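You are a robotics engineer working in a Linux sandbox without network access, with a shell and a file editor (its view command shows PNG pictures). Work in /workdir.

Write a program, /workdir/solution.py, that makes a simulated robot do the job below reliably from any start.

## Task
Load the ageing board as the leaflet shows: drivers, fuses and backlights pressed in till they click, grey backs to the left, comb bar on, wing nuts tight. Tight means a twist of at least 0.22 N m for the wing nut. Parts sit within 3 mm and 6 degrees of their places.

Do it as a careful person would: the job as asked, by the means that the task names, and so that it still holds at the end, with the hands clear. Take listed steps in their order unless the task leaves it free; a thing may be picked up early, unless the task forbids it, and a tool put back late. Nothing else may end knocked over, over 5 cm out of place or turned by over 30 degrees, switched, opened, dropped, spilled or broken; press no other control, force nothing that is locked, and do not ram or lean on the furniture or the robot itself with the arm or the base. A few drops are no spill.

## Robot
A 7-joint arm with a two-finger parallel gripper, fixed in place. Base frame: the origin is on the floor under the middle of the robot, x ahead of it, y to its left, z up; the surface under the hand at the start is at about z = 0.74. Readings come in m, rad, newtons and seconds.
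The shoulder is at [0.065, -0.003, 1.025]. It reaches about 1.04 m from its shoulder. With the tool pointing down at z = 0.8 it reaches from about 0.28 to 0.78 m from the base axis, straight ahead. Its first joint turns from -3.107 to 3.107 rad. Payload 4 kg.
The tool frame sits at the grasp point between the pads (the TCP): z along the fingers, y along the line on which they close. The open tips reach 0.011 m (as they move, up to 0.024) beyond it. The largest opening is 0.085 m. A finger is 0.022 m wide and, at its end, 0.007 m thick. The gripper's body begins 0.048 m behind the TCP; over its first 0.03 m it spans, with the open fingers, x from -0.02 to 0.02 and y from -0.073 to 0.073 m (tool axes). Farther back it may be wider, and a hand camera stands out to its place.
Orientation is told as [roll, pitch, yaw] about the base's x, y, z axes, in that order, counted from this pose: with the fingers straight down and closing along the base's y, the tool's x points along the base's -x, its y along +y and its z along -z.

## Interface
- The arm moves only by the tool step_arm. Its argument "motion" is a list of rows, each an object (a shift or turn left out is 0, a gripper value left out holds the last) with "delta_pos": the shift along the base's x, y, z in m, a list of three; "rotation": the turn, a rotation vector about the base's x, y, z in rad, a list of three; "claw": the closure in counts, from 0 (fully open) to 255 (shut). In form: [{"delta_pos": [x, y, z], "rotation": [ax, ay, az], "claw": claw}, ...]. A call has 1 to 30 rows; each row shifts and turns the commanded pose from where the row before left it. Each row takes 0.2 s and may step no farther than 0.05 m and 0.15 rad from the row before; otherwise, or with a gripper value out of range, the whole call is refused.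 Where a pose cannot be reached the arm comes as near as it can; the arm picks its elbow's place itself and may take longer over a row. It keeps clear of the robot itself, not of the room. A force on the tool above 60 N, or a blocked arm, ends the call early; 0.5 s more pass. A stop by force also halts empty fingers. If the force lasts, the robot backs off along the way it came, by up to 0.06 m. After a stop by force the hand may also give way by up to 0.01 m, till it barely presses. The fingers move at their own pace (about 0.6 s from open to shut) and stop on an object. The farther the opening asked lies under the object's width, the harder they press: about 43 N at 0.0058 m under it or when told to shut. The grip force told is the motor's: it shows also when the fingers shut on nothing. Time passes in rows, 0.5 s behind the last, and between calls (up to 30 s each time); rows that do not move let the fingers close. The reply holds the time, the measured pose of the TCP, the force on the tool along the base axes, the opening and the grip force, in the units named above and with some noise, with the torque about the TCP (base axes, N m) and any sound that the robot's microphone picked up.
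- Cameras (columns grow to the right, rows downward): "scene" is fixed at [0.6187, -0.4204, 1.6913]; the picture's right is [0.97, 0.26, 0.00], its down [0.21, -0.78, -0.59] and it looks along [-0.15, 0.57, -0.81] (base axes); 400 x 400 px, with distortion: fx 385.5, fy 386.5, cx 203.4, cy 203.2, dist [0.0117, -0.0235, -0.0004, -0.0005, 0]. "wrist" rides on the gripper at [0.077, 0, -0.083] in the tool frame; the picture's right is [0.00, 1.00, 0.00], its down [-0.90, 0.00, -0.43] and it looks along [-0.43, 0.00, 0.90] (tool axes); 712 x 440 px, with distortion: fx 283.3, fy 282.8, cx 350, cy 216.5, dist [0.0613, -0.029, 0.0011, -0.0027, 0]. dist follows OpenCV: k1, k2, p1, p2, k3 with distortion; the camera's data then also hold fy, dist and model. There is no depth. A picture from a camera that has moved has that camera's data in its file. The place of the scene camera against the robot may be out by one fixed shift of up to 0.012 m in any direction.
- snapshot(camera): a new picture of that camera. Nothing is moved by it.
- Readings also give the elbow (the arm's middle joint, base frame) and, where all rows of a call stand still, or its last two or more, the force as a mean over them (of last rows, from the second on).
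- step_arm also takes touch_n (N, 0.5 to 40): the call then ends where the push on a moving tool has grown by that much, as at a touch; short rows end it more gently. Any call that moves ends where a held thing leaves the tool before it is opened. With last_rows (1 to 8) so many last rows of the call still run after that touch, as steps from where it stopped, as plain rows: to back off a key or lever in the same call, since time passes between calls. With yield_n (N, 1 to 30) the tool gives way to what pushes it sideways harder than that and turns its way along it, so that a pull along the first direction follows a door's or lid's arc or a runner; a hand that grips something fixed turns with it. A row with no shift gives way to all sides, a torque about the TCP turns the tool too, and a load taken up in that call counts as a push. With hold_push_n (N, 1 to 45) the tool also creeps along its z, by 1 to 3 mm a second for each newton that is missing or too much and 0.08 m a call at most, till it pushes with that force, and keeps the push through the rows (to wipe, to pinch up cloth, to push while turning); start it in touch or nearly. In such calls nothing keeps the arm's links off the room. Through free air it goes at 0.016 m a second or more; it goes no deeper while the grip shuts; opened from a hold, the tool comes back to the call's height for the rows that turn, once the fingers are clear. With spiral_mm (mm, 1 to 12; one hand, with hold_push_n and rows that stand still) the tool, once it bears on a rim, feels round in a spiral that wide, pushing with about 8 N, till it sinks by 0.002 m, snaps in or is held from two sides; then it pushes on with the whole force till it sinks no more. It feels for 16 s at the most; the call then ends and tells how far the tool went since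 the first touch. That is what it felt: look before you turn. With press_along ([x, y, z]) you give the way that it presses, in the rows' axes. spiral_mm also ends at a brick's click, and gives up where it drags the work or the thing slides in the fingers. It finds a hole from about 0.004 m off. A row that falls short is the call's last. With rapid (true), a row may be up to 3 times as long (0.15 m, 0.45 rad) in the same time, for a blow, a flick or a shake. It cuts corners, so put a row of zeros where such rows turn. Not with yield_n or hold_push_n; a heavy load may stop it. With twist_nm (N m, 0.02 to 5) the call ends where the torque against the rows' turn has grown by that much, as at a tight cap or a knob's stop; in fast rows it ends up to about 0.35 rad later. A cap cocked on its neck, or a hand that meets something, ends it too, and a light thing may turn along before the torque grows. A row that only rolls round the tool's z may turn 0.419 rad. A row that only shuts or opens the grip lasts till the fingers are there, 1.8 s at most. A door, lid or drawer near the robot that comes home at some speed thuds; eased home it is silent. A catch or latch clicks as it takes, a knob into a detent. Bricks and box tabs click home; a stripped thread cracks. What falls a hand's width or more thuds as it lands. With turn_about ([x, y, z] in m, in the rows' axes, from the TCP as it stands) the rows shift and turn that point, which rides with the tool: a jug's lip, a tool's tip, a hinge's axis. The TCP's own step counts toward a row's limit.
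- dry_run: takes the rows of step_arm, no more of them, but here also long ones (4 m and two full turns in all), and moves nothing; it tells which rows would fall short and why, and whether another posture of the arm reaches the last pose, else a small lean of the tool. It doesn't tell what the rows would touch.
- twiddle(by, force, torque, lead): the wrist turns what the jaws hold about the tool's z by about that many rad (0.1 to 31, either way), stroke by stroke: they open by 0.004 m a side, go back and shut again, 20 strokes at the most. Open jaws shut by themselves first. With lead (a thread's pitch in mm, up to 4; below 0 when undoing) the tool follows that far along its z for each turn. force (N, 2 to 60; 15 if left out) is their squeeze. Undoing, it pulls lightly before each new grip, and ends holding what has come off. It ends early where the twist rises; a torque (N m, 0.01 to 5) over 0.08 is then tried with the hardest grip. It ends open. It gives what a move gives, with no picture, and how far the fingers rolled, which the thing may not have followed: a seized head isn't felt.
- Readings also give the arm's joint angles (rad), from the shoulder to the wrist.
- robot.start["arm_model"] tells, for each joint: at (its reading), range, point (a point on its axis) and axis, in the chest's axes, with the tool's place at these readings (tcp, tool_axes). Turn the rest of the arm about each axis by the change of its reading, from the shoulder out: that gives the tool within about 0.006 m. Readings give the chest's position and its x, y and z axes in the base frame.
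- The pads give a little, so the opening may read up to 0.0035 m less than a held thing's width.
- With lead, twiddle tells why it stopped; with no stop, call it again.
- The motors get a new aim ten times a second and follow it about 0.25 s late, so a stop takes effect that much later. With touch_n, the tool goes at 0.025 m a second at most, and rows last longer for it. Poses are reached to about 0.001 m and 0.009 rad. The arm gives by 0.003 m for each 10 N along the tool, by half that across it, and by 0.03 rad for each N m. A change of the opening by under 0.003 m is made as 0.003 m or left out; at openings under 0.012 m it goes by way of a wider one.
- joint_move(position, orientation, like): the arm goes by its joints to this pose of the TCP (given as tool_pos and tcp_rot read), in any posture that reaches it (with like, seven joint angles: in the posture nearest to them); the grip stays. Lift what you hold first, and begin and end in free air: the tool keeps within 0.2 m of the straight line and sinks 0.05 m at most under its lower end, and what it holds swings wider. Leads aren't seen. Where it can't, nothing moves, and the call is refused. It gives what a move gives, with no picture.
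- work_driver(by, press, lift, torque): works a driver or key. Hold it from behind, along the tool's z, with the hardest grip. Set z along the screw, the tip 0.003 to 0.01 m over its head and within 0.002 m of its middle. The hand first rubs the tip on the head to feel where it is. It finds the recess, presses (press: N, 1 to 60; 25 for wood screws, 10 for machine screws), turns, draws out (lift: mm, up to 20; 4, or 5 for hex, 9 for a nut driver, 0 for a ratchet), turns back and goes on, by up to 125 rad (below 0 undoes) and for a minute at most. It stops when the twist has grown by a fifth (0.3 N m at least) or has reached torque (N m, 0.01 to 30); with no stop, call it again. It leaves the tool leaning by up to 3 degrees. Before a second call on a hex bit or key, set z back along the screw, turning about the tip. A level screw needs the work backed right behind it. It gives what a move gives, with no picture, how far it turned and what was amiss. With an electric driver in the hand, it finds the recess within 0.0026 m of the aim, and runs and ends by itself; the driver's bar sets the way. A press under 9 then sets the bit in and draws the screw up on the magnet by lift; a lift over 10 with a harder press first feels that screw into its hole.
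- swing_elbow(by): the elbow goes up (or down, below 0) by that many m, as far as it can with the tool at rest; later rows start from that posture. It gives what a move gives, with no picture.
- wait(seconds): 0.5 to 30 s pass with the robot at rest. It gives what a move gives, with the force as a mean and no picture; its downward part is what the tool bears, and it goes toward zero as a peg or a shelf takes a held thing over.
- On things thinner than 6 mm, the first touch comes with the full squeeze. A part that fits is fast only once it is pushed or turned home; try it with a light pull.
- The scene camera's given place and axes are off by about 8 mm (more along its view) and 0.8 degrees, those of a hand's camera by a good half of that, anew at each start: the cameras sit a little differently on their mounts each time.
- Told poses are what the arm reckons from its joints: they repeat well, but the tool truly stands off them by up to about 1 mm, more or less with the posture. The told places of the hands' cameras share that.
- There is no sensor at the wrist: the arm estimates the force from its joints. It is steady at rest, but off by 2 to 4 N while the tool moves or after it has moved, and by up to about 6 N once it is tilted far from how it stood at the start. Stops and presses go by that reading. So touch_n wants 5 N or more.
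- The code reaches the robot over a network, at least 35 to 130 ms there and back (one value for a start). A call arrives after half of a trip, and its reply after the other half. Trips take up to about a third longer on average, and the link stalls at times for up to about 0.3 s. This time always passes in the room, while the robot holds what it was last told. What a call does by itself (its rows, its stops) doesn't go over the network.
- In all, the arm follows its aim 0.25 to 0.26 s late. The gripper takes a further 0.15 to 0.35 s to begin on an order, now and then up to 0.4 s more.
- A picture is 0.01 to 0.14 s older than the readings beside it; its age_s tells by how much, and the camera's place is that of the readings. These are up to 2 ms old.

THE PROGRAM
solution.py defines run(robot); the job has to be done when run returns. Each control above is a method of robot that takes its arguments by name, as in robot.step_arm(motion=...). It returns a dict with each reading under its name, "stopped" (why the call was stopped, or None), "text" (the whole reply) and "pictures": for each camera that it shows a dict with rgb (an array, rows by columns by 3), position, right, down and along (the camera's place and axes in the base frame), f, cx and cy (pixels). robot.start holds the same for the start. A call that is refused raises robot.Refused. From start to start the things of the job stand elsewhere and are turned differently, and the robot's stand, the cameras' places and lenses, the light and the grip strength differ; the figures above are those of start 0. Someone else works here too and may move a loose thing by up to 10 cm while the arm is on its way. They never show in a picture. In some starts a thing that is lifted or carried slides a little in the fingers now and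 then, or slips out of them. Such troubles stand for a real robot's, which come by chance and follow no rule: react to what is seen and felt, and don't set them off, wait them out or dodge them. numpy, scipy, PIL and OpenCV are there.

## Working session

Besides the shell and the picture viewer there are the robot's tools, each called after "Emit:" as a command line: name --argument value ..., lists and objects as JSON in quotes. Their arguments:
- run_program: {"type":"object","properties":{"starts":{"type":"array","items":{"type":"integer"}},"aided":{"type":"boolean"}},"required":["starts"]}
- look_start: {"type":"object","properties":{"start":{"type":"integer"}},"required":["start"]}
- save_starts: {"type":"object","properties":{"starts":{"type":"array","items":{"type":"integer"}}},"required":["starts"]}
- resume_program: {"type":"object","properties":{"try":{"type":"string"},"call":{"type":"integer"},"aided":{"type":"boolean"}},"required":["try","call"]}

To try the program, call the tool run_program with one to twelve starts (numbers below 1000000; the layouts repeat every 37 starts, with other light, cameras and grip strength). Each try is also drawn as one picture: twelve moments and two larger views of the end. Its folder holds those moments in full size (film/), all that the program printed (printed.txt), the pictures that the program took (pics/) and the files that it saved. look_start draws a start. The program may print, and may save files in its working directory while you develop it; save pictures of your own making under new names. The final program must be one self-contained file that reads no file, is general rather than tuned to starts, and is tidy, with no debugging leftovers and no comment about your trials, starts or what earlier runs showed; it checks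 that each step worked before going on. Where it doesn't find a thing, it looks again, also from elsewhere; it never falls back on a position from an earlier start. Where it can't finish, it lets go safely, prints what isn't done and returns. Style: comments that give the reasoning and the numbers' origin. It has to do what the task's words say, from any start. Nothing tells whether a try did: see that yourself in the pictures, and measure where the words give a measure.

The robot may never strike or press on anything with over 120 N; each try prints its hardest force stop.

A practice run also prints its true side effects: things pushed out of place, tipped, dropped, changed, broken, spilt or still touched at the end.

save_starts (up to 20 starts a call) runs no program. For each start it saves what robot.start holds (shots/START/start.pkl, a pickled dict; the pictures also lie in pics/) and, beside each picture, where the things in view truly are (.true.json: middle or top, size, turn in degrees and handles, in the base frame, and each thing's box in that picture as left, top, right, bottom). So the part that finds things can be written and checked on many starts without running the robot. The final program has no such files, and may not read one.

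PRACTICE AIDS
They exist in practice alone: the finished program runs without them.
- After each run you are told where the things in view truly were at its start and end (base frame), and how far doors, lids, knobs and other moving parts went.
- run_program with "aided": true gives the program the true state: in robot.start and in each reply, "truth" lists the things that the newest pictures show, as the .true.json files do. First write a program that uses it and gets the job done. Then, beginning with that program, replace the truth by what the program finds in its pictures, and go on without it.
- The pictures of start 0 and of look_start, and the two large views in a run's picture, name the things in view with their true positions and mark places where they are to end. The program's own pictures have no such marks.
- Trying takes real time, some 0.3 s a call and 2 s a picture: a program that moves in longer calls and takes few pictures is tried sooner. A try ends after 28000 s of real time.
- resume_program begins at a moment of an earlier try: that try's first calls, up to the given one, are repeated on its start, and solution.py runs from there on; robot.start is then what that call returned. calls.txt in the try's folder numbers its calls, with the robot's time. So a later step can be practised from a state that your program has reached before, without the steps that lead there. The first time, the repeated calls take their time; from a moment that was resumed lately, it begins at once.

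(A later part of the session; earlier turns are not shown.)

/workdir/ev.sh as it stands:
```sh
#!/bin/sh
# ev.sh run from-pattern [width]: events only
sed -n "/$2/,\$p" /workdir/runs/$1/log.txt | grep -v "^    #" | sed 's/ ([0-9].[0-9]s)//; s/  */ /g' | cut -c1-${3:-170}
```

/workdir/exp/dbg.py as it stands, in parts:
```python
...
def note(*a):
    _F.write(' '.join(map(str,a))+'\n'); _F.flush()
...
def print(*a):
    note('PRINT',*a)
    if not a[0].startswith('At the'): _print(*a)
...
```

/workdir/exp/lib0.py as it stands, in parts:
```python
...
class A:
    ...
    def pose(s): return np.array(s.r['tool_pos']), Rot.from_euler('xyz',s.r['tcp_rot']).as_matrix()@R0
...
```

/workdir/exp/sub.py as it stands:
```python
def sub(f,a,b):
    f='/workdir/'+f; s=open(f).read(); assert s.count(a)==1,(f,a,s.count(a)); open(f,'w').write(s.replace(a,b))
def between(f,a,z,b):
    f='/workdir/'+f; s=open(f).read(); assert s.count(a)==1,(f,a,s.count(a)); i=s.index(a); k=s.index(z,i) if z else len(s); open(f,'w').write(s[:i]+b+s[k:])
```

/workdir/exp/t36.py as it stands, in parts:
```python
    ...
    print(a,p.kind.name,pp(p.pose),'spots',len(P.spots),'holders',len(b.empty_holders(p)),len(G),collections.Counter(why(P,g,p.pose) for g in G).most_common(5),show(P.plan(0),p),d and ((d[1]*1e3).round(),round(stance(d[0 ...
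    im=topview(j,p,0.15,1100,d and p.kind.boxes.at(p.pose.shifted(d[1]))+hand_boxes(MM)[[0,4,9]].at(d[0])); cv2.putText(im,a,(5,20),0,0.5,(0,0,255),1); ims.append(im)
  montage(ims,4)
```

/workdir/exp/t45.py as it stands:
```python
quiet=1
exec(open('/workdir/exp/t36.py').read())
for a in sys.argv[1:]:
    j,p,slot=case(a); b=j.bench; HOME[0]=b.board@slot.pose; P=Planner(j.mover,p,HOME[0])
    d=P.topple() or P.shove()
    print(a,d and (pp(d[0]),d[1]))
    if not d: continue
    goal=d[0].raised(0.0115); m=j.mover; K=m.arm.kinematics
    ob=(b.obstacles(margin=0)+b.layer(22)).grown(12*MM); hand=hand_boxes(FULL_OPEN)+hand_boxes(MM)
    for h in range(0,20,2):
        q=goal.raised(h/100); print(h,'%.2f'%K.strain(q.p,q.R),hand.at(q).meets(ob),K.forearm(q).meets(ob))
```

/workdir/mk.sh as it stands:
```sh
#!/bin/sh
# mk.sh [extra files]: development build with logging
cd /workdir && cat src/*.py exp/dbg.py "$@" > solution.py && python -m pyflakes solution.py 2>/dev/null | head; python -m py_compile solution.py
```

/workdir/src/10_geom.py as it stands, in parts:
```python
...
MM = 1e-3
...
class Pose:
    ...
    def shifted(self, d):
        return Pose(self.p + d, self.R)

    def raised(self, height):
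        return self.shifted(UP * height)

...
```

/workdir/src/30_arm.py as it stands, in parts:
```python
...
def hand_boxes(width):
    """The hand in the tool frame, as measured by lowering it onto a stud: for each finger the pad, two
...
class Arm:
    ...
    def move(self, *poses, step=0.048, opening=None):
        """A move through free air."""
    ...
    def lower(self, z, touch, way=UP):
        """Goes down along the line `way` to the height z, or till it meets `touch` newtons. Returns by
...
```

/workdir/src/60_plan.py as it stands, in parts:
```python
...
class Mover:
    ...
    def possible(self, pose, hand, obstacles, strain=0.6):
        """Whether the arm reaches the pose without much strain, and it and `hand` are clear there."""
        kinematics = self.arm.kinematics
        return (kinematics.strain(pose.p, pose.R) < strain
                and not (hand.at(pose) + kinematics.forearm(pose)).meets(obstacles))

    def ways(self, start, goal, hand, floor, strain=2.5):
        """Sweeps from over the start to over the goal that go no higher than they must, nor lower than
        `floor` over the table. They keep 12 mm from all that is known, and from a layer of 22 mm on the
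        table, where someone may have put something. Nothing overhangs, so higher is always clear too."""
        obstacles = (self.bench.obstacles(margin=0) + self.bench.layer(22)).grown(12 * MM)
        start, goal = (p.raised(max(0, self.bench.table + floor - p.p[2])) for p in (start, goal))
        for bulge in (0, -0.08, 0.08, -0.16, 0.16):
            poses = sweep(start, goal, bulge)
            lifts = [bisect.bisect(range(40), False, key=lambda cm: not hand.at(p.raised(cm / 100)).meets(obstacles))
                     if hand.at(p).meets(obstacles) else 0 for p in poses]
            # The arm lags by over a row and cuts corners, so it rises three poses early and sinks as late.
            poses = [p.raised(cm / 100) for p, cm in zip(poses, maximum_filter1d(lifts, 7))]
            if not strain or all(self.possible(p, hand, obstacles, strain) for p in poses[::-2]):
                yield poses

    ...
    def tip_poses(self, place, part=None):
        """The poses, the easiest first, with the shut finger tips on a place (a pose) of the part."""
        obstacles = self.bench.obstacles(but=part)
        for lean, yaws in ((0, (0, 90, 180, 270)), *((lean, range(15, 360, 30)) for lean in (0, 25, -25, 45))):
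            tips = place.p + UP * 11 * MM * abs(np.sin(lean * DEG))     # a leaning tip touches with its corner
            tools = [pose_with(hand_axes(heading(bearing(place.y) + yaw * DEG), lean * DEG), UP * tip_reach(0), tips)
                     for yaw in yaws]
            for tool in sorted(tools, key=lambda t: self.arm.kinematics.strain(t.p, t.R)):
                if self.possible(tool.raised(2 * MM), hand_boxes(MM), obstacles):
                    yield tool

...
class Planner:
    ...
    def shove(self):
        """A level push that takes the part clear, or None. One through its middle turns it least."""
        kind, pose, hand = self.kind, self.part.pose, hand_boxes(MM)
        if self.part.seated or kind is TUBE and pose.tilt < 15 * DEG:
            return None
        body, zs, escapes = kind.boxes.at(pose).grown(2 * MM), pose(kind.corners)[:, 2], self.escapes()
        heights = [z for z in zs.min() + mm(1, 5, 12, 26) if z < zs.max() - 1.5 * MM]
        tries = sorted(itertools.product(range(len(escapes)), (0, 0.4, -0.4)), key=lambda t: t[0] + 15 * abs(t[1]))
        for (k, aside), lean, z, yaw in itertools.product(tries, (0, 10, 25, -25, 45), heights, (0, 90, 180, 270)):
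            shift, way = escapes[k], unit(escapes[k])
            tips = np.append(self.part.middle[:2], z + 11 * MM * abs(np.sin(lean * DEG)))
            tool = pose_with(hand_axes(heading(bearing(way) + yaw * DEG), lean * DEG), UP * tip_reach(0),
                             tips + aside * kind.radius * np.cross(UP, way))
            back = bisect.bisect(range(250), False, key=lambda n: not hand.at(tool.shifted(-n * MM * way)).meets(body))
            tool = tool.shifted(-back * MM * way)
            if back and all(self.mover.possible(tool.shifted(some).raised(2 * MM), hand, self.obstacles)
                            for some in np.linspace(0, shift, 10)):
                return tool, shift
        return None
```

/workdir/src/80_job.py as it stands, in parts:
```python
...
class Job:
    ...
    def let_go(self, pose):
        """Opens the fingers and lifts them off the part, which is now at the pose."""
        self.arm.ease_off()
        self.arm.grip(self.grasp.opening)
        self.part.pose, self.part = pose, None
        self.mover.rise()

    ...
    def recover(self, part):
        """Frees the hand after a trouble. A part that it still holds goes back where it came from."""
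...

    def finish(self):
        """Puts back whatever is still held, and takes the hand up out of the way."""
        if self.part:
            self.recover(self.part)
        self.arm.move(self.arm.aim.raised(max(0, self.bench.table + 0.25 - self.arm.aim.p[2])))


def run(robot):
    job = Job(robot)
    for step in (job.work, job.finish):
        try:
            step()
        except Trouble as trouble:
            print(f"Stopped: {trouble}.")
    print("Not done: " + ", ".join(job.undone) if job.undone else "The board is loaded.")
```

```bash
cd /workdir && cp -r src old/src_031 && cat > /tmp/e.py <<'EOF'
exec(open('/workdir/exp/sub.py').read())
f='src/60_plan.py'
sub(f,'''    def ways(self, start, goal, hand, floor, strain=2.5):''','''    def accessible(self, pose, hand, obstacles):
        """Whether the pose is possible, and the arm is also long enough to come down to it over the tallest part."""
        return self.possible(pose, hand, obstacles) and self.possible(pose.raised(0.1), hand, obstacles, 1.5)

    def ways(self, start, goal, hand, floor, strain=2.5):''')
sub(f,'if self.possible(tool.raised(2 * MM), hand_boxes(MM), obstacles):','if self.accessible(tool.raised(2 * MM), hand_boxes(MM), obstacles):')
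sub(f,'''            if back and all(self.mover.possible(tool.shifted(some).raised(2 * MM), hand, self.obstacles)''','''            if back and all(self.mover.accessible(tool.shifted(some).raised(2 * MM), hand, self.obstacles)''')
f='src/80_job.py'
between(f,'    def finish(self):','    print("Not done','''    def put_back(self):
        """A part that is still held goes back where it came from; failing that, it is lowered till it touches."""
        with contextlib.suppress(Trouble):
            if self.part:
                self.recover(self.part)
        if self.part:
            self.arm.lower(self.bench.table, 7)
            self.let_go(self.arm.pose @ self.held)

    def withdraw(self):
        self.arm.move(self.arm.aim.raised(max(0, self.bench.table + 0.25 - self.arm.aim.p[2])))


def run(robot):
    job = Job(robot)
    for step in (job.work, job.put_back, job.withdraw):
        try:
            step()
        except Exception as trouble:        # whatever it is, the hand still has to let go and get clear
            print(f"Stopped: {trouble}.")
''')
EOF
cat exp/sub.py; python /tmp/e.py; tail -32 src/80_job.py; python exp/t45.py 031s13:496 031s4:612 | grep 031
```

```text
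def sub(f,a,b):
    f='/workdir/'+f; s=open(f).read(); assert s.count(a)==1,(f,a,s.count(a)); open(f,'w').write(s.replace(a,b))
def between(f,a,z,b):
    f='/workdir/'+f; s=open(f).read(); assert s.count(a)==1,(f,a,s.count(a)); i=s.index(a); k=s.index(z,i) if z else len(s); open(f,'w').write(s[:i]+b+s[k:])
        self.undone = [slot.name for slot in slots]
        for part in self.bench.parts:
            if part.pose is None:
                self.eyes.find(part)
        for kind, waiting in itertools.groupby(slots, key=lambda slot: slot.kind):
            # A part that has fallen in among its like may come free only when they are gone.
            for _ in range(2):
                waiting = [slot for slot in waiting if not self.load(slot)]
            if waiting:
                raise Trouble(f"the {waiting[0].name} could not be fitted")

    def put_back(self):
        """A part that is still held goes back where it came from; failing that, it is lowered till it touches."""
        with contextlib.suppress(Trouble):
            if self.part:
                self.recover(self.part)
        if self.part:
            self.arm.lower(self.bench.table, 7)
            self.let_go(self.arm.pose @ self.held)

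    def withdraw(self):
        self.arm.move(self.arm.aim.raised(max(0, self.bench.table + 0.25 - self.arm.aim.p[2])))


def run(robot):
    job = Job(robot)
    for step in (job.work, job.put_back, job.withdraw):
        try:
            step()
        except Exception as trouble:        # whatever it is, the hand still has to let go and get clear
            print(f"Stopped: {trouble}.")
    print("Not done: " + ", ".join(job.undone) if job.undone else "The board is loaded.")
031s13:496 None
031s4:612 ('[580.2 179.  778.1] [ -60.   25. -180.]', array([0.035, 0.02 , 0.   ]))
```

```bash
cd /workdir && cat >> exp/dbg.py <<'EOF'
def _tb(name):
    f=getattr(Job,name)
    def g(s):
        try: return f(s)
        except Trouble: raise
        except Exception: note('CRASH',traceback.format_exc()); raise
    setattr(Job,name,g)
for _m in ('work','put_back','withdraw'): _tb(_m)
EOF
./mk.sh
```

```text
(no output)
```

Emit:
run_program --starts '[114,118,120,121,125,127,129,132]'

```text
start 114: the program ran to its end; ended at 1562 s after 803 calls; force stops 0; side effects: none; picture: runs/032_start114/film.png
truly, at the start (base frame, m): blue comb bar middle [0.364, 0.146, 0.747], turned -49.0 degrees; silver spacer tube middle [0.754, 0.097, 0.785], turned -45.0 degrees; silver spacer tube middle [0.811, 0.04, 0.785], turned -45.0 degrees; white plug-in backlight middle [0.282, 0.453, 0.786], turned -45.0 degrees; white plug-in backlight middle [0.291, 0.551, 0.786], turned -45.0 degrees; white plug-in backlight middle [0.277, 0.353, 0.786], turned -45.0 degrees; green plug-in backlight middle [0.185, 0.445, 0.786], turned -45.0 degrees; green plug-in backlight middle [0.383, 0.459, 0.786], turned -45.0 degrees; green plug-in backlight middle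 [0.236, 0.499, 0.786], turned -45.0 degrees; orange plug-in backlight middle [0.337, 0.505, 0.786], turned -45.0 degrees; orange plug-in backlight middle [0.33, 0.406, 0.786], turned -45.0 degrees; orange plug-in backlight middle [0.231, 0.399, 0.786], turned -45.0 degrees; green driver block middle [0.77, -0.082, 0.75], turned 106.0 degrees; orange driver block middle [0.646, -0.135, 0.747], turned 59.0 degrees; white driver block middle [0.713, 0.206, 0.747], turned -147.0 degrees; purple fuse middle [0.668, 0.032, 0.757], turned -45.0 degrees
truly, at the end (base frame, m): blue comb bar middle [0.536, 0.252, 0.851], turned -45.0 degrees; silver spacer tube middle [0.437, 0.352, 0.803], turned -46.0 degrees; silver spacer tube middle [0.635, 0.154, 0.803], turned -45.0 degrees; white plug-in backlight middle [0.481, 0.308, 0.807], turned -45.0 degrees; white plug-in backlight middle [0.499, 0.29, 0.806], turned -45.0 degrees; white plug-in backlight middle [0.462, 0.326, 0.807], turned -45.0 degrees; green plug-in backlight middle [0.536, 0.253, 0.806], turned -45.0 degrees; green plug-in backlight middle [0.517, 0.271, 0.806], turned -45.0 degrees; green plug-in backlight middle [0.554, 0.234, 0.806], turned -45.0 degrees; orange plug-in backlight middle [0.609, 0.179, 0.806], turned -45.0 degrees; orange plug-in backlight middle [0.573, 0.216, 0.806], turned -45.0 degrees; orange plug-in backlight middle [0.591, 0.198, 0.807], turned -45.0 degrees; green driver block middle [0.484, 0.226, 0.779], turned -45.0 degrees; orange driver block middle [0.54, 0.17, 0.779], turned -45.0 degrees; white driver block middle [0.429, 0.281, 0.779], turned 135.0 degrees; purple fuse middle [0.454, 0.256, 0.775], turned -45.0 degrees
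The board is loaded.

start 118: the program ran to its end; ended at 1798 s after 923 calls; force stops 0; side effects: none; picture: runs/032_start118/film.png
truly, at the start (base frame, m): blue comb bar middle [0.422, 0.124, 0.747], turned 140.0 degrees; silver spacer tube middle [0.79, 0.062, 0.785], turned -45.0 degrees; silver spacer tube middle [0.846, 0.005, 0.785], turned -45.0 degrees; white plug-in backlight middle [0.317, 0.418, 0.786], turned -45.0 degrees; white plug-in backlight middle [0.326, 0.515, 0.786], turned -45.0 degrees; white plug-in backlight middle [0.312, 0.317, 0.786], turned -45.0 degrees; green plug-in backlight middle [0.22, 0.409, 0.786], turned -45.0 degrees; green plug-in backlight middle [0.418, 0.423, 0.786], turned -45.0 degrees; green plug-in backlight middle [0.271, 0.464, 0.786], turned -45.0 degrees; orange plug-in backlight middle [0.372, 0.469, 0.786], turned -45.0 degrees; orange plug-in backlight middle [0.365, 0.37, 0.786], turned -45.0 degrees; orange plug-in backlight middle [0.266, 0.363, 0.786], turned -45.0 degrees; green driver block middle [0.682, -0.154, 0.747], turned 26.0 degrees; orange driver block middle [0.556, -0.022, 0.747], turned -18.0 degrees; white driver block middle [0.568, 0.057, 0.747], turned -40.0 degrees; purple fuse middle [0.703, -0.004, 0.757], turned -45.0 degrees
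truly, at the end (base frame, m): blue comb bar middle [0.572, 0.218, 0.851], turned 135.0 degrees; silver spacer tube middle [0.472, 0.316, 0.803], turned -45.0 degrees; silver spacer tube middle [0.671, 0.118, 0.803], turned -45.0 degrees; white plug-in backlight middle [0.516, 0.273, 0.806], turned -45.0 degrees; white plug-in backlight middle [0.535, 0.255, 0.807], turned -45.0 degrees; white plug-in backlight middle [0.498, 0.292, 0.806], turned -45.0 degrees; green plug-in backlight middle [0.571, 0.218, 0.807], turned -45.0 degrees; green plug-in backlight middle [0.553, 0.236, 0.806], turned -45.0 degrees; green plug-in backlight middle [0.589, 0.199, 0.806], turned -45.0 degrees; orange plug-in backlight middle [0.645, 0.144, 0.806], turned -45.0 degrees; orange plug-in backlight middle [0.608, 0.181, 0.807], turned -45.0 degrees; orange plug-in backlight middle [0.627, 0.163, 0.806], turned -45.0 degrees; green driver block middle [0.52, 0.19, 0.779], turned -45.0 degrees; orange driver block middle [0.575, 0.135, 0.779], turned -45.0 degrees; white driver block middle [0.465, 0.245, 0.779], turned 135.0 degrees; purple fuse middle [0.49, 0.22, 0.775], turned -45.0 degrees
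The board is loaded.

start 120: the program ran to its end; ended at 2561 s after 1302 calls; force stops 0; side effects: none; picture: runs/032_start120/film.png
truly, at the start (base frame, m): blue comb bar middle [0.445, 0.093, 0.747], turned 134.0 degrees; silver spacer tube middle [0.79, 0.062, 0.785], turned -45.0 degrees; silver spacer tube middle [0.846, 0.005, 0.785], turned -45.0 degrees; white plug-in backlight middle [0.317, 0.418, 0.786], turned -45.0 degrees; white plug-in backlight middle [0.326, 0.515, 0.786], turned -45.0 degrees; white plug-in backlight middle [0.312, 0.317, 0.786], turned -45.0 degrees; green plug-in backlight middle [0.22, 0.409, 0.786], turned -45.0 degrees; green plug-in backlight middle [0.418, 0.423, 0.786], turned -45.0 degrees; green plug-in backlight middle [0.271, 0.464, 0.786], turned -45.0 degrees; orange plug-in backlight middle [0.372, 0.469, 0.786], turned -45.0 degrees; orange plug-in backlight middle [0.365, 0.37, 0.786], turned -45.0 degrees; orange plug-in backlight middle [0.266, 0.363, 0.786], turned -45.0 degrees; green driver block middle [0.884, -0.164, 0.747], turned -17.0 degrees; orange driver block middle [0.616, 0.004, 0.747], turned -34.0 degrees; white driver block middle [0.75, 0.228, 0.747], turned 96.0 degrees; purple fuse middle [0.703, -0.004, 0.757], turned -45.0 degrees
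truly, at the end (base frame, m): blue comb bar middle [0.572, 0.218, 0.851], turned 135.0 degrees; silver spacer tube middle [0.473, 0.317, 0.803], turned -45.0 degrees; silver spacer tube middle [0.67, 0.119, 0.803], turned -45.0 degrees; white plug-in backlight middle [0.516, 0.273, 0.806], turned -45.0 degrees; white plug-in backlight middle [0.534, 0.254, 0.806], turned -45.0 degrees; white plug-in backlight middle [0.498, 0.291, 0.806], turned -45.0 degrees; green plug-in backlight middle [0.571, 0.218, 0.806], turned -45.0 degrees; green plug-in backlight middle [0.553, 0.236, 0.807], turned -45.0 degrees; green plug-in backlight middle [0.59, 0.2, 0.806], turned -45.0 degrees; orange plug-in backlight middle [0.645, 0.144, 0.807], turned -45.0 degrees; orange plug-in backlight middle [0.608, 0.181, 0.806], turned -45.0 degrees; orange plug-in backlight middle [0.626, 0.162, 0.806], turned -45.0 degrees; green driver block middle [0.52, 0.19, 0.779], turned -45.0 degrees; orange driver block middle [0.575, 0.135, 0.779], turned -45.0 degrees; white driver block middle [0.465, 0.245, 0.779], turned -45.0 degrees; purple fuse middle [0.49, 0.22, 0.775], turned -45.0 degrees
Stopped: the left wing nut could not be fitted.
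Not done: left wing nut

start 121: the program ran to its end; ended at 1766 s after 887 calls; force stops 0; side effects: none; picture: runs/032_start121/film.png
truly, at the start (base frame, m): blue comb bar middle [0.432, 0.06, 0.747], turned -44.0 degrees; silver spacer tube middle [0.719, 0.132, 0.785], turned -45.0 degrees; silver spacer tube middle [0.776, 0.076, 0.785], turned -45.0 degrees; white plug-in backlight middle [0.247, 0.489, 0.786], turned -45.0 degrees; white plug-in backlight middle [0.255, 0.586, 0.786], turned -45.0 degrees; white plug-in backlight middle [0.241, 0.388, 0.786], turned -45.0 degrees; green plug-in backlight middle [0.149, 0.48, 0.786], turned -45.0 degrees; green plug-in backlight middle [0.347, 0.494, 0.786], turned -45.0 degrees; green plug-in backlight middle [0.201, 0.535, 0.786], turned -45.0 degrees; orange plug-in backlight middle [0.301, 0.54, 0.786], turned -45.0 degrees; orange plug-in backlight middle [0.294, 0.441, 0.786], turned -45.0 degrees; orange plug-in backlight middle [0.195, 0.434, 0.786], turned -45.0 degrees; green driver block middle [0.775, -0.002, 0.75], turned 115.0 degrees; orange driver block middle [0.57, 0.324, 0.747], turned -82.0 degrees; white driver block middle [0.731, 0.061, 0.751], turned 21.0 degrees; purple fuse middle [0.633, 0.067, 0.757], turned -45.0 degrees
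truly, at the end (base frame, m): blue comb bar middle [0.501, 0.289, 0.851], turned -45.0 degrees; silver spacer tube middle [0.402, 0.387, 0.803], turned -45.0 degrees; silver spacer tube middle [0.6, 0.19, 0.803], turned -75.0 degrees; white plug-in backlight middle [0.445, 0.343, 0.806], turned -45.0 degrees; white plug-in backlight middle [0.464, 0.325, 0.806], turned -45.0 degrees; white plug-in backlight middle [0.427, 0.362, 0.806], turned -45.0 degrees; green plug-in backlight middle [0.5, 0.288, 0.806], turned -45.0 degrees; green plug-in backlight middle [0.482, 0.307, 0.806], turned -45.0 degrees; green plug-in backlight middle [0.519, 0.27, 0.806], turned -45.0 degrees; orange plug-in backlight middle [0.574, 0.215, 0.806], turned -45.0 degrees; orange plug-in backlight middle [0.537, 0.251, 0.806], turned -45.0 degrees; orange plug-in backlight middle [0.555, 0.233, 0.806], turned -45.0 degrees; green driver block middle [0.449, 0.261, 0.779], turned -45.0 degrees; orange driver block middle [0.504, 0.206, 0.779], turned -45.0 degrees; white driver block middle [0.394, 0.316, 0.779], turned 135.0 degrees; purple fuse middle [0.419, 0.291, 0.775], turned -45.0 degrees
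The board is loaded.

start 125: the program ran to its end; ended at 873 s after 365 calls; force stops 0; side effects: none; picture: runs/032_start125/film.png
truly, at the start (base frame, m): blue comb bar middle [0.296, 0.35, 0.747], turned -34.0 degrees; silver spacer tube middle [0.719, 0.274, 0.785], turned -45.0 degrees; silver spacer tube middle [0.776, 0.217, 0.785], turned -45.0 degrees; white plug-in backlight middle [0.247, 0.63, 0.786], turned -45.0 degrees; white plug-in backlight middle [0.255, 0.727, 0.786], turned -45.0 degrees; white plug-in backlight middle [0.241, 0.529, 0.786], turned -45.0 degrees; green plug-in backlight middle [0.149, 0.621, 0.786], turned -45.0 degrees; green plug-in backlight middle [0.347, 0.636, 0.786], turned -45.0 degrees; green plug-in backlight middle [0.201, 0.676, 0.786], turned -45.0 degrees; orange plug-in backlight middle [0.301, 0.682, 0.786], turned -45.0 degrees; orange plug-in backlight middle [0.294, 0.583, 0.786], turned -45.0 degrees; orange plug-in backlight middle [0.195, 0.575, 0.786], turned -45.0 degrees; green driver block middle [0.395, 0.373, 0.747], turned -99.0 degrees; orange driver block middle [0.659, 0.286, 0.75], turned -45.0 degrees; white driver block middle [0.828, 0.241, 0.747], turned 63.0 degrees; purple fuse middle [0.633, 0.208, 0.757], turned -45.0 degrees
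truly, at the end (base frame, m): blue comb bar middle [0.296, 0.35, 0.747], turned -34.0 degrees; silver spacer tube middle [0.719, 0.274, 0.785], turned -45.0 degrees; silver spacer tube middle [0.776, 0.217, 0.785], turned -45.0 degrees; white plug-in backlight middle [0.247, 0.63, 0.786], turned -45.0 degrees; white plug-in backlight middle [0.255, 0.727, 0.786], turned -45.0 degrees; white plug-in backlight middle [0.241, 0.529, 0.786], turned -45.0 degrees; green plug-in backlight middle [0.149, 0.621, 0.786], turned -45.0 degrees; green plug-in backlight middle [0.347, 0.636, 0.786], turned -45.0 degrees; green plug-in backlight middle [0.201, 0.676, 0.786], turned -45.0 degrees; orange plug-in backlight middle [0.301, 0.682, 0.786], turned -45.0 degrees; orange plug-in backlight middle [0.294, 0.583, 0.786], turned -45.0 degrees; orange plug-in backlight middle [0.195, 0.575, 0.786], turned -45.0 degrees; green driver block middle [0.449, 0.402, 0.779], turned -45.0 degrees; white driver block middle [0.818, 0.241, 0.747], turned 62.0 degrees; purple fuse middle [0.672, 0.169, 0.757], turned -45.0 degrees; purple fuse middle [0.71, 0.131, 0.757], turned -45.0 degrees
Stopped: the white driver could not be fitted.
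Not done: white driver, fuse of the white zone, fuse of the green zone, fuse of the orange zone, white backlight 1, white backlight 2, white backlight 3, green backlight 1, green backlight 2, green backlight 3, orange backlight 1, orange backlight 2, orange backlight 3, left spacer tube, right spacer tube, comb bar, left wing nut, right wing nut

start 127: the program ran to its end; ended at 1678 s after 873 calls; force stops 0; side effects: none; picture: runs/032_start127/film.png
truly, at the start (base frame, m): blue comb bar middle [0.337, 0.272, 0.747], turned -57.0 degrees; silver spacer tube middle [0.719, 0.203, 0.785], turned -45.0 degrees; silver spacer tube middle [0.776, 0.146, 0.785], turned -45.0 degrees; white plug-in backlight middle [0.247, 0.559, 0.786], turned -45.0 degrees; white plug-in backlight middle [0.255, 0.657, 0.786], turned -45.0 degrees; white plug-in backlight middle [0.241, 0.459, 0.786], turned -45.0 degrees; green plug-in backlight middle [0.149, 0.551, 0.786], turned -45.0 degrees; green plug-in backlight middle [0.347, 0.565, 0.786], turned -45.0 degrees; green plug-in backlight middle [0.201, 0.605, 0.786], turned -45.0 degrees; orange plug-in backlight middle [0.301, 0.611, 0.786], turned -45.0 degrees; orange plug-in backlight middle [0.294, 0.512, 0.786], turned -45.0 degrees; orange plug-in backlight middle [0.195, 0.505, 0.786], turned -45.0 degrees; green driver block middle [0.685, -0.081, 0.747], turned 39.0 degrees; orange driver block middle [0.782, 0.254, 0.747], turned -143.0 degrees; white driver block middle [0.882, 0.197, 0.747], turned 61.0 degrees; purple fuse middle [0.633, 0.138, 0.757], turned -45.0 degrees
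truly, at the end (base frame, m): blue comb bar middle [0.501, 0.36, 0.851], turned 135.0 degrees; silver spacer tube middle [0.402, 0.459, 0.803], turned -46.0 degrees; silver spacer tube middle [0.6, 0.26, 0.803], turned -82.0 degrees; white plug-in backlight middle [0.445, 0.414, 0.806], turned -45.0 degrees; white plug-in backlight middle [0.464, 0.396, 0.806], turned -45.0 degrees; white plug-in backlight middle [0.427, 0.432, 0.806], turned -45.0 degrees; green plug-in backlight middle [0.5, 0.359, 0.806], turned -45.0 degrees; green plug-in backlight middle [0.482, 0.377, 0.806], turned -45.0 degrees; green plug-in backlight middle [0.519, 0.34, 0.806], turned -45.0 degrees; orange plug-in backlight middle [0.574, 0.285, 0.806], turned -45.0 degrees; orange plug-in backlight middle [0.537, 0.322, 0.806], turned -45.0 degrees; orange plug-in backlight middle [0.555, 0.304, 0.806], turned -45.0 degrees; green driver block middle [0.449, 0.332, 0.779], turned -45.0 degrees; orange driver block middle [0.504, 0.276, 0.779], turned -45.0 degrees; purple fuse middle [0.419, 0.361, 0.775], turned -45.0 degrees; purple fuse middle [0.474, 0.306, 0.775], turned -45.0 degrees
The board is loaded.

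start 129: the program ran to its end; ended at 1031 s after 477 calls; force stops 0; side effects: none; picture: runs/032_start129/film.png
truly, at the start (base frame, m): blue comb bar middle [0.416, 0.194, 0.747], turned -23.0 degrees; silver spacer tube middle [0.79, 0.132, 0.785], turned -45.0 degrees; silver spacer tube middle [0.846, 0.076, 0.785], turned -45.0 degrees; white plug-in backlight middle [0.317, 0.489, 0.786], turned -45.0 degrees; white plug-in backlight middle [0.326, 0.586, 0.786], turned -45.0 degrees; white plug-in backlight middle [0.312, 0.388, 0.786], turned -45.0 degrees; green plug-in backlight middle [0.22, 0.48, 0.786], turned -45.0 degrees; green plug-in backlight middle [0.418, 0.494, 0.786], turned -45.0 degrees; green plug-in backlight middle [0.271, 0.535, 0.786], turned -45.0 degrees; orange plug-in backlight middle [0.372, 0.54, 0.786], turned -45.0 degrees; orange plug-in backlight middle [0.365, 0.441, 0.786], turned -45.0 degrees; orange plug-in backlight middle [0.266, 0.434, 0.786], turned -45.0 degrees; green driver block middle [0.586, 0.059, 0.747], turned 152.0 degrees; orange driver block middle [0.843, 0.279, 0.747], turned -102.0 degrees; white driver block middle [0.772, 0.221, 0.747], turned 27.0 degrees; purple fuse middle [0.703, 0.067, 0.757], turned -45.0 degrees
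truly, at the end (base frame, m): blue comb bar middle [0.415, 0.194, 0.747], turned -24.0 degrees; silver spacer tube middle [0.79, 0.132, 0.785], turned -45.0 degrees; silver spacer tube middle [0.846, 0.076, 0.785], turned -45.0 degrees; white plug-in backlight middle [0.317, 0.489, 0.786], turned -45.0 degrees; white plug-in backlight middle [0.326, 0.586, 0.786], turned -45.0 degrees; white plug-in backlight middle [0.312, 0.388, 0.786], turned -45.0 degrees; green plug-in backlight middle [0.22, 0.48, 0.786], turned -45.0 degrees; green plug-in backlight middle [0.418, 0.494, 0.786], turned -45.0 degrees; green plug-in backlight middle [0.271, 0.535, 0.786], turned -45.0 degrees; orange plug-in backlight middle [0.372, 0.54, 0.786], turned -45.0 degrees; orange plug-in backlight middle [0.365, 0.441, 0.786], turned -45.0 degrees; orange plug-in backlight middle [0.266, 0.434, 0.786], turned -45.0 degrees; green driver block middle [0.52, 0.261, 0.779], turned 135.0 degrees; orange driver block middle [0.774, 0.328, 0.747], turned -130.0 degrees; white driver block middle [0.465, 0.316, 0.779], turned -45.0 degrees; purple fuse middle [0.703, 0.067, 0.757], turned -45.0 degrees
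Stopped: the orange driver could not be fitted.
Not done: orange driver, fuse of the white zone, fuse of the green zone, fuse of the orange zone, white backlight 1, white backlight 2, white backlight 3, green backlight 1, green backlight 2, green backlight 3, orange backlight 1, orange backlight 2, orange backlight 3, left spacer tube, right spacer tube, comb bar, left wing nut, right wing nut

start 132: the program ran to its end; ended at 1858 s after 934 calls; force stops 0; side effects: none; picture: runs/032_start132/film.png
truly, at the start (base frame, m): blue comb bar middle [0.322, 0.214, 0.747], turned -32.0 degrees; silver spacer tube middle [0.719, 0.132, 0.785], turned -45.0 degrees; silver spacer tube middle [0.776, 0.076, 0.785], turned -45.0 degrees; white plug-in backlight middle [0.247, 0.489, 0.786], turned -45.0 degrees; white plug-in backlight middle [0.255, 0.586, 0.786], turned -45.0 degrees; white plug-in backlight middle [0.241, 0.388, 0.786], turned -45.0 degrees; green plug-in backlight middle [0.149, 0.48, 0.786], turned -45.0 degrees; green plug-in backlight middle [0.347, 0.494, 0.786], turned -45.0 degrees; green plug-in backlight middle [0.201, 0.535, 0.786], turned -45.0 degrees; orange plug-in backlight middle [0.301, 0.54, 0.786], turned -45.0 degrees; orange plug-in backlight middle [0.294, 0.441, 0.786], turned -45.0 degrees; orange plug-in backlight middle [0.195, 0.434, 0.786], turned -45.0 degrees; green driver block middle [0.665, -0.171, 0.747], turned -67.0 degrees; orange driver block middle [0.702, -0.133, 0.747], turned 12.0 degrees; white driver block middle [0.902, 0.019, 0.747], turned -10.0 degrees; wing nut middle [0.529, 0.018, 0.748], turned 45.0 degrees
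truly, at the end (base frame, m): blue comb bar middle [0.501, 0.288, 0.851], turned -45.0 degrees; silver spacer tube middle [0.402, 0.387, 0.803], turned -46.0 degrees; silver spacer tube middle [0.599, 0.189, 0.803], turned -75.0 degrees; white plug-in backlight middle [0.445, 0.343, 0.806], turned -45.0 degrees; white plug-in backlight middle [0.463, 0.325, 0.806], turned -45.0 degrees; white plug-in backlight middle [0.427, 0.362, 0.806], turned -45.0 degrees; green plug-in backlight middle [0.5, 0.288, 0.806], turned -45.0 degrees; green plug-in backlight middle [0.482, 0.307, 0.807], turned -45.0 degrees; green plug-in backlight middle [0.519, 0.27, 0.806], turned -45.0 degrees; orange plug-in backlight middle [0.574, 0.215, 0.806], turned -45.0 degrees; orange plug-in backlight middle [0.537, 0.251, 0.806], turned -45.0 degrees; orange plug-in backlight middle [0.555, 0.233, 0.806], turned -45.0 degrees; green driver block middle [0.449, 0.261, 0.779], turned -45.0 degrees; orange driver block middle [0.504, 0.206, 0.779], turned -45.0 degrees; white driver block middle [0.394, 0.316, 0.779], turned -45.0 degrees; purple fuse middle [0.419, 0.291, 0.775], turned -45.0 degrees
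The board is loaded.
```

```bash
cd /workdir; python sm.py 032; grep -c CRASH runs/032*/log.txt
```

```text
## 032_start114 t 1562 unwinds 0 forcestops 0 
## 032_start118 t 1798 unwinds 0 forcestops 0 
  green driver #168: (w24 d10.8 -5>-5s) slip#176 x0.88 (w24 d10.9 -0>0s) x0.91 (w24 d9.0 60>-30H) 
  left wing nut #593: NOPLAN SHOVE x0.77 TOPPLE x0.78 TOPPLE x0.84 (w37 d3.4 -0>64s) !is not in the fingers as i#637 x0.81 (w38 d5.7 -5>-5s) slip#657 x0.73 (w38 d10.7 -0>-0H) 
## 032_start120 t 2561 unwinds 0 forcestops 0 
  left wing nut #566: (w38 d6.5 40>-35s) x0.82 (w38 d5.0 -0>-0H) !is not on its stud#612 x0.57 x0.55 x x x0.53 x x x0.31 x0.51 x x x0.44 x0.55 x x0.49 x FAILED 
  right wing nut #842: (w38 d3.6 -10>52s) slip#849 x0.88 TOPPLE x0.81 TOPPLE x0.86 (w37 d3.9 -0>-0s) x0.88 TOPPLE x0.86 TOPPLE x0.85 (w37 d3.7 0>62s) x0.87 (w38 d10.7 -0>-0H) 
  left wing nut #1056: x0.53 x0.52 x0.48 x0.43 x0.47 x x x0.43 x0.47 x0.33 x0.36 x x0.55 x x x0.32 FAILED 
## 032_start121 t 1766 unwinds 0 forcestops 0 
  left wing nut #581: (w38 d1.9 10>-21s) !is not in the fingers as i#587 x0.80 NOPLAN SHOVE x0.78 (w38 d3.5 -35>58s) x0.81 (w38 d10.7 -0>-0H) 
## 032_start125 t 873 unwinds 0 forcestops 0 
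  white driver #87: NOPLAN SHOVE x0.99 NOPLAN noshove x1.00 NOPLAN noshove x1.00 NOPLAN noshove x1.00 NOPLAN noshove x1.00 NOPLAN noshove x1.00 noshove NOPLAN noshove x1.00 ...FAILED
  white driver #305: x1.00 NOPLAN noshove x0.99 NOPLAN noshove x1.00 NOPLAN noshove x1.00 NOPLAN noshove x0.99 NOPLAN noshove x1.00 noshove NOPLAN noshove x0.97 NOPLAN noshove ...FAILED
## 032_start127 t 1678 unwinds 0 forcestops 0 
  green driver #166: (w24 d10.8 -5>-5s) slip#175 x0.91 (w24 d10.7 5>5s) x0.93 (w24 d7.4 60>-30H) 
## 032_start129 t 1031 unwinds 0 forcestops 0 
  green driver #169: (w24 d10.9 -5>-5s) x0.91 (w24 d10.7 5>5s) x0.95 (w24 d9.4 65>-25H) slip#233 x0.40 x0.38 x0.78 NOPLAN SHOVE x0.85 (w22 d4.7 0>0s) x0.95 (w24 d9.4 65>-25H) 
  orange driver #326: NOPLAN SHOVE x0.97 NOPLAN SHOVE x0.95 NOPLAN SHOVE x0.94 NOPLAN noshove x0.97 NOPLAN noshove x0.96 NOPLAN noshove x0.96 NOPLAN noshove x0.96 NOPLAN ...FAILED
  orange driver #421: x0.96 NOPLAN noshove x0.97 NOPLAN noshove x0.94 NOPLAN noshove x0.95 NOPLAN noshove x0.98 NOPLAN noshove x0.96 noshove NOPLAN noshove x0.96 NOPLAN noshove ...FAILED
## 032_start132 t 1858 unwinds 0 forcestops 0 
  white driver #88: (w30 d4.8 30>30s) x0.96 (w30 d4.5 50>-40s) x0.95 (w14 d11.0 -0>-0s) x0.94 (w14 d11.0 50>-40H) slip#176 x0.90 (w30 d4.7 -25>65s) x0.99 (w14 d11.0 15>15s) x0.91 (w14 d11.0 50>-40H) 
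runs/032_start114/log.txt:0
runs/032_start118/log.txt:0
runs/032_start120/log.txt:0
runs/032_start121/log.txt:0
runs/032_start125/log.txt:0
runs/032_start127/log.txt:0
runs/032_start129/log.txt:0
runs/032_start132/log.txt:0
```

```bash
cd /workdir && ./ev.sh 032_start125 '== white driver' 190 | grep -v "match\|examine" | head -70
```

```text
== white driver
 plan NONE [814.9 247.4 745.9] [63.1 -0. 90. ]
 drag ('[851.2 246.8 777.8] [ 15. -25. -180.]', array([-19., -5., 0.]))
 ENTER white driver [804.4 247.9 745.9] [-118.1 0. -90. ]
 plan NONE [804.4 247.9 745.9] [-118.1 0. -90. ]
 drag None (12.4s)
PRINT At the white driver: the white driver cannot be gripped where it lies.
 recovered likely [804.4 247.9 745.9] [-118.1 0. -90. ]
 ENTER white driver [804.5 248.1 745.9] [-118.4 -0. -90. ]
 plan NONE [804.5 248.1 745.9] [-118.4 -0. -90. ]
 drag None (11.4s)
PRINT At the white driver: the white driver cannot be gripped where it lies.
 recovered likely [804.5 248.1 745.9] [-118.4 -0. -90. ]
 ENTER white driver [804.6 248.2 745.9] [-118.2 0. -90. ]
 plan NONE [804.6 248.2 745.9] [-118.2 0. -90. ]
 drag None (11.1s)
PRINT At the white driver: the white driver cannot be gripped where it lies.
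 recovered likely [804.6 248.2 745.9] [-118.2 0. -90. ]
 ENTER white driver [804.5 248. 745.9] [-118.2 0. -90. ]
 plan NONE [804.5 248. 745.9] [-118.2 0. -90. ]
 drag None (11.8s)
PRINT At the white driver: the white driver cannot be gripped where it lies.
 recovered likely [804.5 248. 745.9] [-118.2 0. -90. ]
 ENTER white driver [804.4 248. 745.9] [-118.1 -0. -90. ]
 plan NONE [804.4 248. 745.9] [-118.1 -0. -90. ]
 drag None (12.1s)
PRINT At the white driver: the white driver cannot be gripped where it lies.
 recovered likely [804.4 248. 745.9] [-118.1 -0. -90. ]
 ENTER white driver [804.5 248.2 745.9] [-118.2 -0. -90. ]
 drag None (11.8s)
 plan NONE [804.5 248.2 745.9] [-118.2 -0. -90. ]
 drag None (11.5s)
PRINT At the white driver: the white driver cannot be gripped where it lies.
 recovered likely [804.5 248.2 745.9] [-118.2 -0. -90. ]
 ENTER white driver [804.5 248.1 745.9] [-118.2 -0. -90. ]
 plan NONE [804.5 248.1 745.9] [-118.2 -0. -90. ]
 drag None (11.4s)
PRINT At the white driver: the white driver cannot be gripped where it lies.
 recovered likely [804.5 248.1 745.9] [-118.2 -0. -90. ]
 ENTER white driver [804.5 248.1 745.9] [-118.1 -0. -90. ]
 plan NONE [804.5 248.1 745.9] [-118.1 -0. -90. ]
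 drag None (11.8s)
PRINT At the white driver: the white driver cannot be gripped where it lies.
 recovered likely [804.5 248.1 745.9] [-118.1 -0. -90. ]
FAILED white driver (132.9s)
== green driver
 plan driver w=24/30 d=10.4 yaw -52 lean 10 roll -0 -> stage yaw 30 lean 10 at [ 94. 754. 749.] tilt 90
 refit #159 driver share 0.94 moved [0.1 0.3 0. ] rot [-0. -0. 0.] 
 in_hand #168 foot d(tool)=[-0. -0.3 0.2] rot [-0. -0.3 0. ] share 0.98/0.98 
 sink True d=[ 0.4 0.4 -3.4]
 ENTER green driver [ 95. 754.1 745.9] [22.1 -0. 90. ]
 plan driver w=30/40 d=5.0 yaw -61 lean 65 roll -0 -> stage yaw 0 lean -25 at [370. 371. 754.] tilt 90
 refit #186 driver share 1.00 moved [-0. 0. -0.] rot [ 0.1 -0.1 -0. ] 
 in_hand #197 foot d(tool)=[0.4 0.1 0.5] rot [-0. 0.5 -0. ] share 0.95/1.00 
 sink True d=[-0.1 0. -2.4]
 ENTER green driver [369.3 370.7 751. ] [-19.2 90. 27.4]
 plan driver w=14/24 d=11.0 yaw -89 lean -40 roll 0 -> HOME yaw -88 lean 50 at [449. 402. 763.] tilt 0
 refit #210 driver share 0.94 moved [-0.8 0.6 0. ] rot [ 0.1 0. -0.1] 
 in_hand #221 foot d(tool)=[-0.3 -0. -0.2] rot [ 0. -0.2 0. ] share 0.99/0.99 
 board_near #221 d=[ 0.2 -0.4 -0.2]
 line_up tool home [437.5 413.4 789.6]
 push 20 F=[ 1.13 -1.22 13.29] 
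 push 28 F=[ 3.28 1.6 22.97] CLICK
 seat green driver True d=[ 0.1 -0.4 -1.3]
 push 2 F=[2.23 0.59 8.87] CLICK
 push 2 F=[1.63 0.42 4.19] CLICK
 push 2 F=[1.55 0.5 1.7 ] CLICK
 refit #231 driver share 1.00 moved [ 0.2 -0.4 0. ] rot [ 0. 0. -0.] 
 loaded (17.8s)
== orange driver
```

```bash
cd /workdir && grep -n "picture" runs/032_start125/log.txt | sed -n '22,40p' | tr '\n' ' '; grep "ENTER\|plan\|drag" runs/032_start129/log.txt | sed -n '/orange/,$p' | cut -c1-150 | sed -n '1,50p' | grep -n "orange\|drag" | head -24; sed -i 's/im=topview(j,p,0.15,1100/im=topview(j,p,float(os.environ.get("W",0.15)),float(os.environ.get("S",1100))/' exp/t36.py; sed -i '2a import os' exp/t36.py; W=0.22 S=900 python exp/t36.py 032s125:30 032s125:95 032s129:30 032s129:370
```

```text
74:    #62 picture 76:    #64 picture 78:    #66 picture 84:    #69 picture 86:    #71 picture 88:    #73 picture 94:    #76 picture 96:    #78 picture 98:    #80 picture 106:    #82 picture 108:    #84 picture 110:    #86 picture 128:    #97 picture 132:    #101 picture 136:    #105 picture 148:    #108 picture 150:    #110 picture 152:    #112 picture 163:    #115 picture 1:  ENTER orange driver [858.1 276.  746.7] [-102.1    0.    90. ] (0.0s)
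18:  drag ('[550.4 157.  790.2] [ 135.    0. -180.]', array([-85.,  85.,   0.])) (0.9s)
24:  drag ('[866.8 255.3 765.9] [  60.  -45. -180.]', array([-61.,  35.,   0.])) (2.6s)
25:  ENTER orange driver [804.3 304.3 746.7] [-119.    0.   90.] (0.0s)
27:  drag ('[813.9 287.7 765.9] [  75.  -45. -180.]', array([-39.,  10.,   0.])) (1.2s)
28:  ENTER orange driver [777.6 314.2 746.7] [ 48.4  -0.  -90. ] (0.0s)
30:  drag ('[738.4 298.9 765.9] [ 90. -45. 180.]', array([20.,  0.,  0.])) (5.5s)
31:  ENTER orange driver [786.4 318.6 746.7] [ 50.8  -0.  -90. ] (0.0s)
33:  drag None (8.5s)
34:  ENTER orange driver [786.2 318.7 746.7] [ 50.8  -0.  -90. ] (0.0s)
36:  drag None (8.5s)
37:  ENTER orange driver [786.3 318.7 746.7] [ 50.5  -0.  -90. ] (0.0s)
39:  drag None (8.5s)
40:  ENTER orange driver [786.3 318.7 746.7] [ 50.6  -0.  -90. ] (0.0s)
42:  drag None (8.7s)
43:  ENTER orange driver [786.3 318.7 746.7] [ 50.7  -0.  -90. ] (0.0s)
45:  drag None (8.3s)
46:  ENTER orange driver [786.2 318.7 746.7] [ 50.7  -0.  -90. ] (0.0s)
47:  drag None (8.5s)
49:  drag None (8.3s)
50:  ENTER orange driver [786.3 318.8 746.7] [ 50.9  -0.  -90. ] (0.0s)Traceback (most recent call last):
  File "/workdir/exp/t36.py", line 17, in <module>
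    j,p,slot=case(a); b=j.bench; HOME[0]=b.board@slot.pose; P=Planner(j.mover,p,HOME[0])
             ~~~~^^^
  File "/workdir/exp/t36.py", line 13, in case
    return scene(run,k,slot,parse_pose(l))
                       ^^^^
UnboundLocalError: cannot access local variable 'slot' where it is not associated with a value
```

```bash
cd /workdir && cat exp/np.py | head -60; sed -n 1,40p exp/t26.py; grep -n "#.* picture\|ENTER orange" runs/032_start129/log.txt | grep -B1 "ENTER" | head -14
```

```text
exec(open('/workdir/exp/dev.py').read())
import re,collections
def parse_pose(s):
    a,b=re.findall(r'\[(.*?)\]',s)[:2]
    return Pose(np.array(a.split(),float)*MM,Rotation.from_euler('ZYX',np.array(b.split(),float),degrees=True).as_matrix())
def noplans(run):
    n=None; slot=None; out=[]
    for l in open(f'/workdir/runs/{run}/log.txt'):
        m=re.match(r'    #(\d+) picture',l)
        if m: n=int(m[1])
        if l.startswith('== '): slot=l[3:].strip()
        if l.startswith('  plan NONE'):
            P=parse_pose(l)
            if not out or out[-1][2]!=slot or np.linalg.norm(out[-1][3].p-P.p)>5*MM: out.append((run,n,slot,P))
    return out
def scene(run,n,name,P):
    j=state(run,n); b=j.bench
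    slot=[s for s in leaflet_steps(b.zone_colours) if s.name==name][0]
    ps=[p for p in b.parts if (p.kind,p.colour,p.fitted)==(slot.kind,slot.colour,False)]
    p=min(ps,key=lambda p:0.01 if p.pose is None else np.linalg.norm(p.pose.p-P.p))
    b.enter(p,P)
    return j,p,slot
def topview(j,p,half=0.15,s=1400,extra=None):
    b=j.bench; c=p.middle; im=np.full((int(2*half*s),)*2+(3,),255,'u1')
    def px(q): return np.rint(np.column_stack([(c[1]-q[:,1]+half)*s,(c[0]-q[:,0]+half)*s])).astype(np.int32)
    def dr(B,col,fill=False):
        for k in np.argsort(B.p[:,2]+B.extent()[:,2]):
            q=B.corners()[k]; h=cv2.convexHull(px(q))
            if fill:
                g=int(np.clip(230-(q[:,2].max()-b.table)*2000,40,230)); cv2.fillConvexPoly(im,h,(g,g,g))
            cv2.polylines(im,[h],True,col,1)
    dr(b.tops()+b.known(but=p),(0,0,0),True); dr(p.kind.boxes.at(p.pose),(0,0,255))
    for q in px(b.specks): cv2.circle(im,tuple(map(int,q)),1,(255,0,0),-1)
    if extra is not None: dr(extra,(0,160,0))
    return im
def why(P,g,pose):
    tool=pose@g.hand; hand=hand_boxes(g.opening)+hand_boxes(g.width); K=P.mover.arm.kinematics
    hit=[k%13 for k in range(26) if hand[[k]].at(tool).meets(P.obstacles)]
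    if hit: return 'hit:'+'+'.join(sorted({('pad','l1','l2','l3')[h%4] if h<8 else ('knuckle','body','wrist','cam','cam2')[h-8] for h in hit}))
    if K.strain(tool.p,tool.R)>=0.6: return 'strain'
    if K.forearm(tool).meets(P.obstacles): return 'forearm'
    return 'ok' if P.works(g,pose) else 'rise'
CASES=[c for r in (sys.argv[1:] if __name__=='__main__' and sys.argv[1:] and 'start' in sys.argv[1] else ['025_start%d'%s for s in (0,3,6,7)]) for c in noplans(r)]
if __name__=='__main__':
    ims=[]
    for k,c in enumerate(CASES):
        j,p,slot=scene(*c); b=j.bench; P=Planner(j.mover,p,b.board@slot.pose)
        G=list(grasps_of(p.kind,p.pose,b.under(p.middle)[2],p.kind.grips+p.kind.spare_grips,SHIFTS))
        print(k,c[:3],pp(c[3]),'r=%.2f'%span(p.middle),len(G),collections.Counter(why(P,g,p.pose) for g in G[::3]).most_common(4))
        im=topview(j,p,0.12 if p.kind is not BAR else 0.2,1400 if p.kind is not BAR else 840); cv2.putText(im,str(k),(5,20),0,0.7,(0,0,255),2); ims.append(im)
    montage(ims,4)
_scene=scene
def scene(*c):
    j,p,slot=_scene(*c)
    if p.kind is TUBE: p.pose=p.pose.turned(turn_onto(p.pose.x,level(np.cross(UP,p.pose.z))),p.pose.p)
    return j,p,slot
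# plans for every kind and rest on a free spot
exec(open('/workdir/exp/dev.py').read())
HOME=[0]
def show(r,p):
    if not r: return None
    g,end=r; ish=np.linalg.norm(end.p-HOME[0].p)<1e-6; a=p.pose@g.hand; b=end@g.hand
    return 'w=%.0f/%.0f d=%.1f yaw %.0f lean %.0f roll %.0f -> %s yaw %.0f lean %.0f tilt %.0f'%(g.width*1e3,g.opening*1e3,g.depth*1e3,wrap(stance(a)[0]-bearing(a.p))/DEG,stance(a)[1]/DEG,np.arcsin(a.y[2])/DEG,'HOME' if ish else 'stage',wrap(stance(b)[0]-bearing(b.p))/DEG,stance(b)[1]/DEG,end.tilt/DEG)
def setup(run,k):
    """the bench with slots 0..k-1 filled"""
    n=[int(l.split('#')[1].split()[0]) for l in open(f'/workdir/runs/{run}/log.txt').read().split('== white driver')[1].split('\n') if 'picture' in l][0]
    j=state(run,n); b=j.bench; slots=leaflet_steps(b.zone_colours)
    for s in slots[:k+1]:
        p=[p for p in b.parts if (p.kind,p.colour,p.fitted)==(s.kind,s.colour,False)][0]
        if s is not slots[k]: p.pose=b.board@s.pose; p.fitted=True
    return j,p,slots[k]
def chain(j,p,slot):
    out=[]; b=j.bench; HOME[0]=b.board@slot.pose
    for _ in range(5):
        t=time.time(); r=Planner(j.mover,p,b.board@slot.pose).plan(0); out.append('%s (%.0fs)'%(show(r,p),time.time()-t))
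        if not r or 'HOME' in out[-1]: break
        R=r[1].R
        if p.kind is NUT and r[1].tilt<0.5: R=turn(UP*bearing(r[1].x))
        p.pose=r[1] if p.kind is FUSE and r[1].tilt<0.1 else p.kind.resting(R,b.under(r[1](p.kind.middle)))
    return out
if __name__=='__main__':
  rng=np.random.default_rng(int(sys.argv[2]))
  run=sys.argv[1]
  for k,rests in ((1,DRIVER.rests),(4,FUSE.rests),(10,CARD.rests),(15,TUBE.rests[1:]),(18,NUT.rests+[turn(EX*95*DEG)@turn(UP*20*DEG)])):
    for i,R in enumerate(rests):
        j,p,slot=setup(run,k); b=j.bench
        if p.pose is None: p.pose=Pose([.5,0,.74])
        spot=b.free_spots(p,b.board.p)[0]; p.pose=p.kind.resting(turn(UP*rng.uniform(0,6.28))@R,spot)
        print(p.kind.name,i,' | '.join(chain(j,p,slot)))
70:    #61 picture
72:  ENTER orange driver [858.1 276.  746.7] [-102.1    0.    90. ] (0.0s)
--
476:    #341 picture
478:  ENTER orange driver [804.3 304.3 746.7] [-119.    0.   90.] (0.0s)
--
497:    #356 picture
500:  ENTER orange driver [777.6 314.2 746.7] [ 48.4  -0.  -90. ] (0.0s)
--
518:    #370 picture
521:  ENTER orange driver [786.4 318.6 746.7] [ 50.8  -0.  -90. ] (0.0s)
--
534:    #377 picture
536:  ENTER orange driver [786.2 318.7 746.7] [ 50.8  -0.  -90. ] (0.0s)
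```

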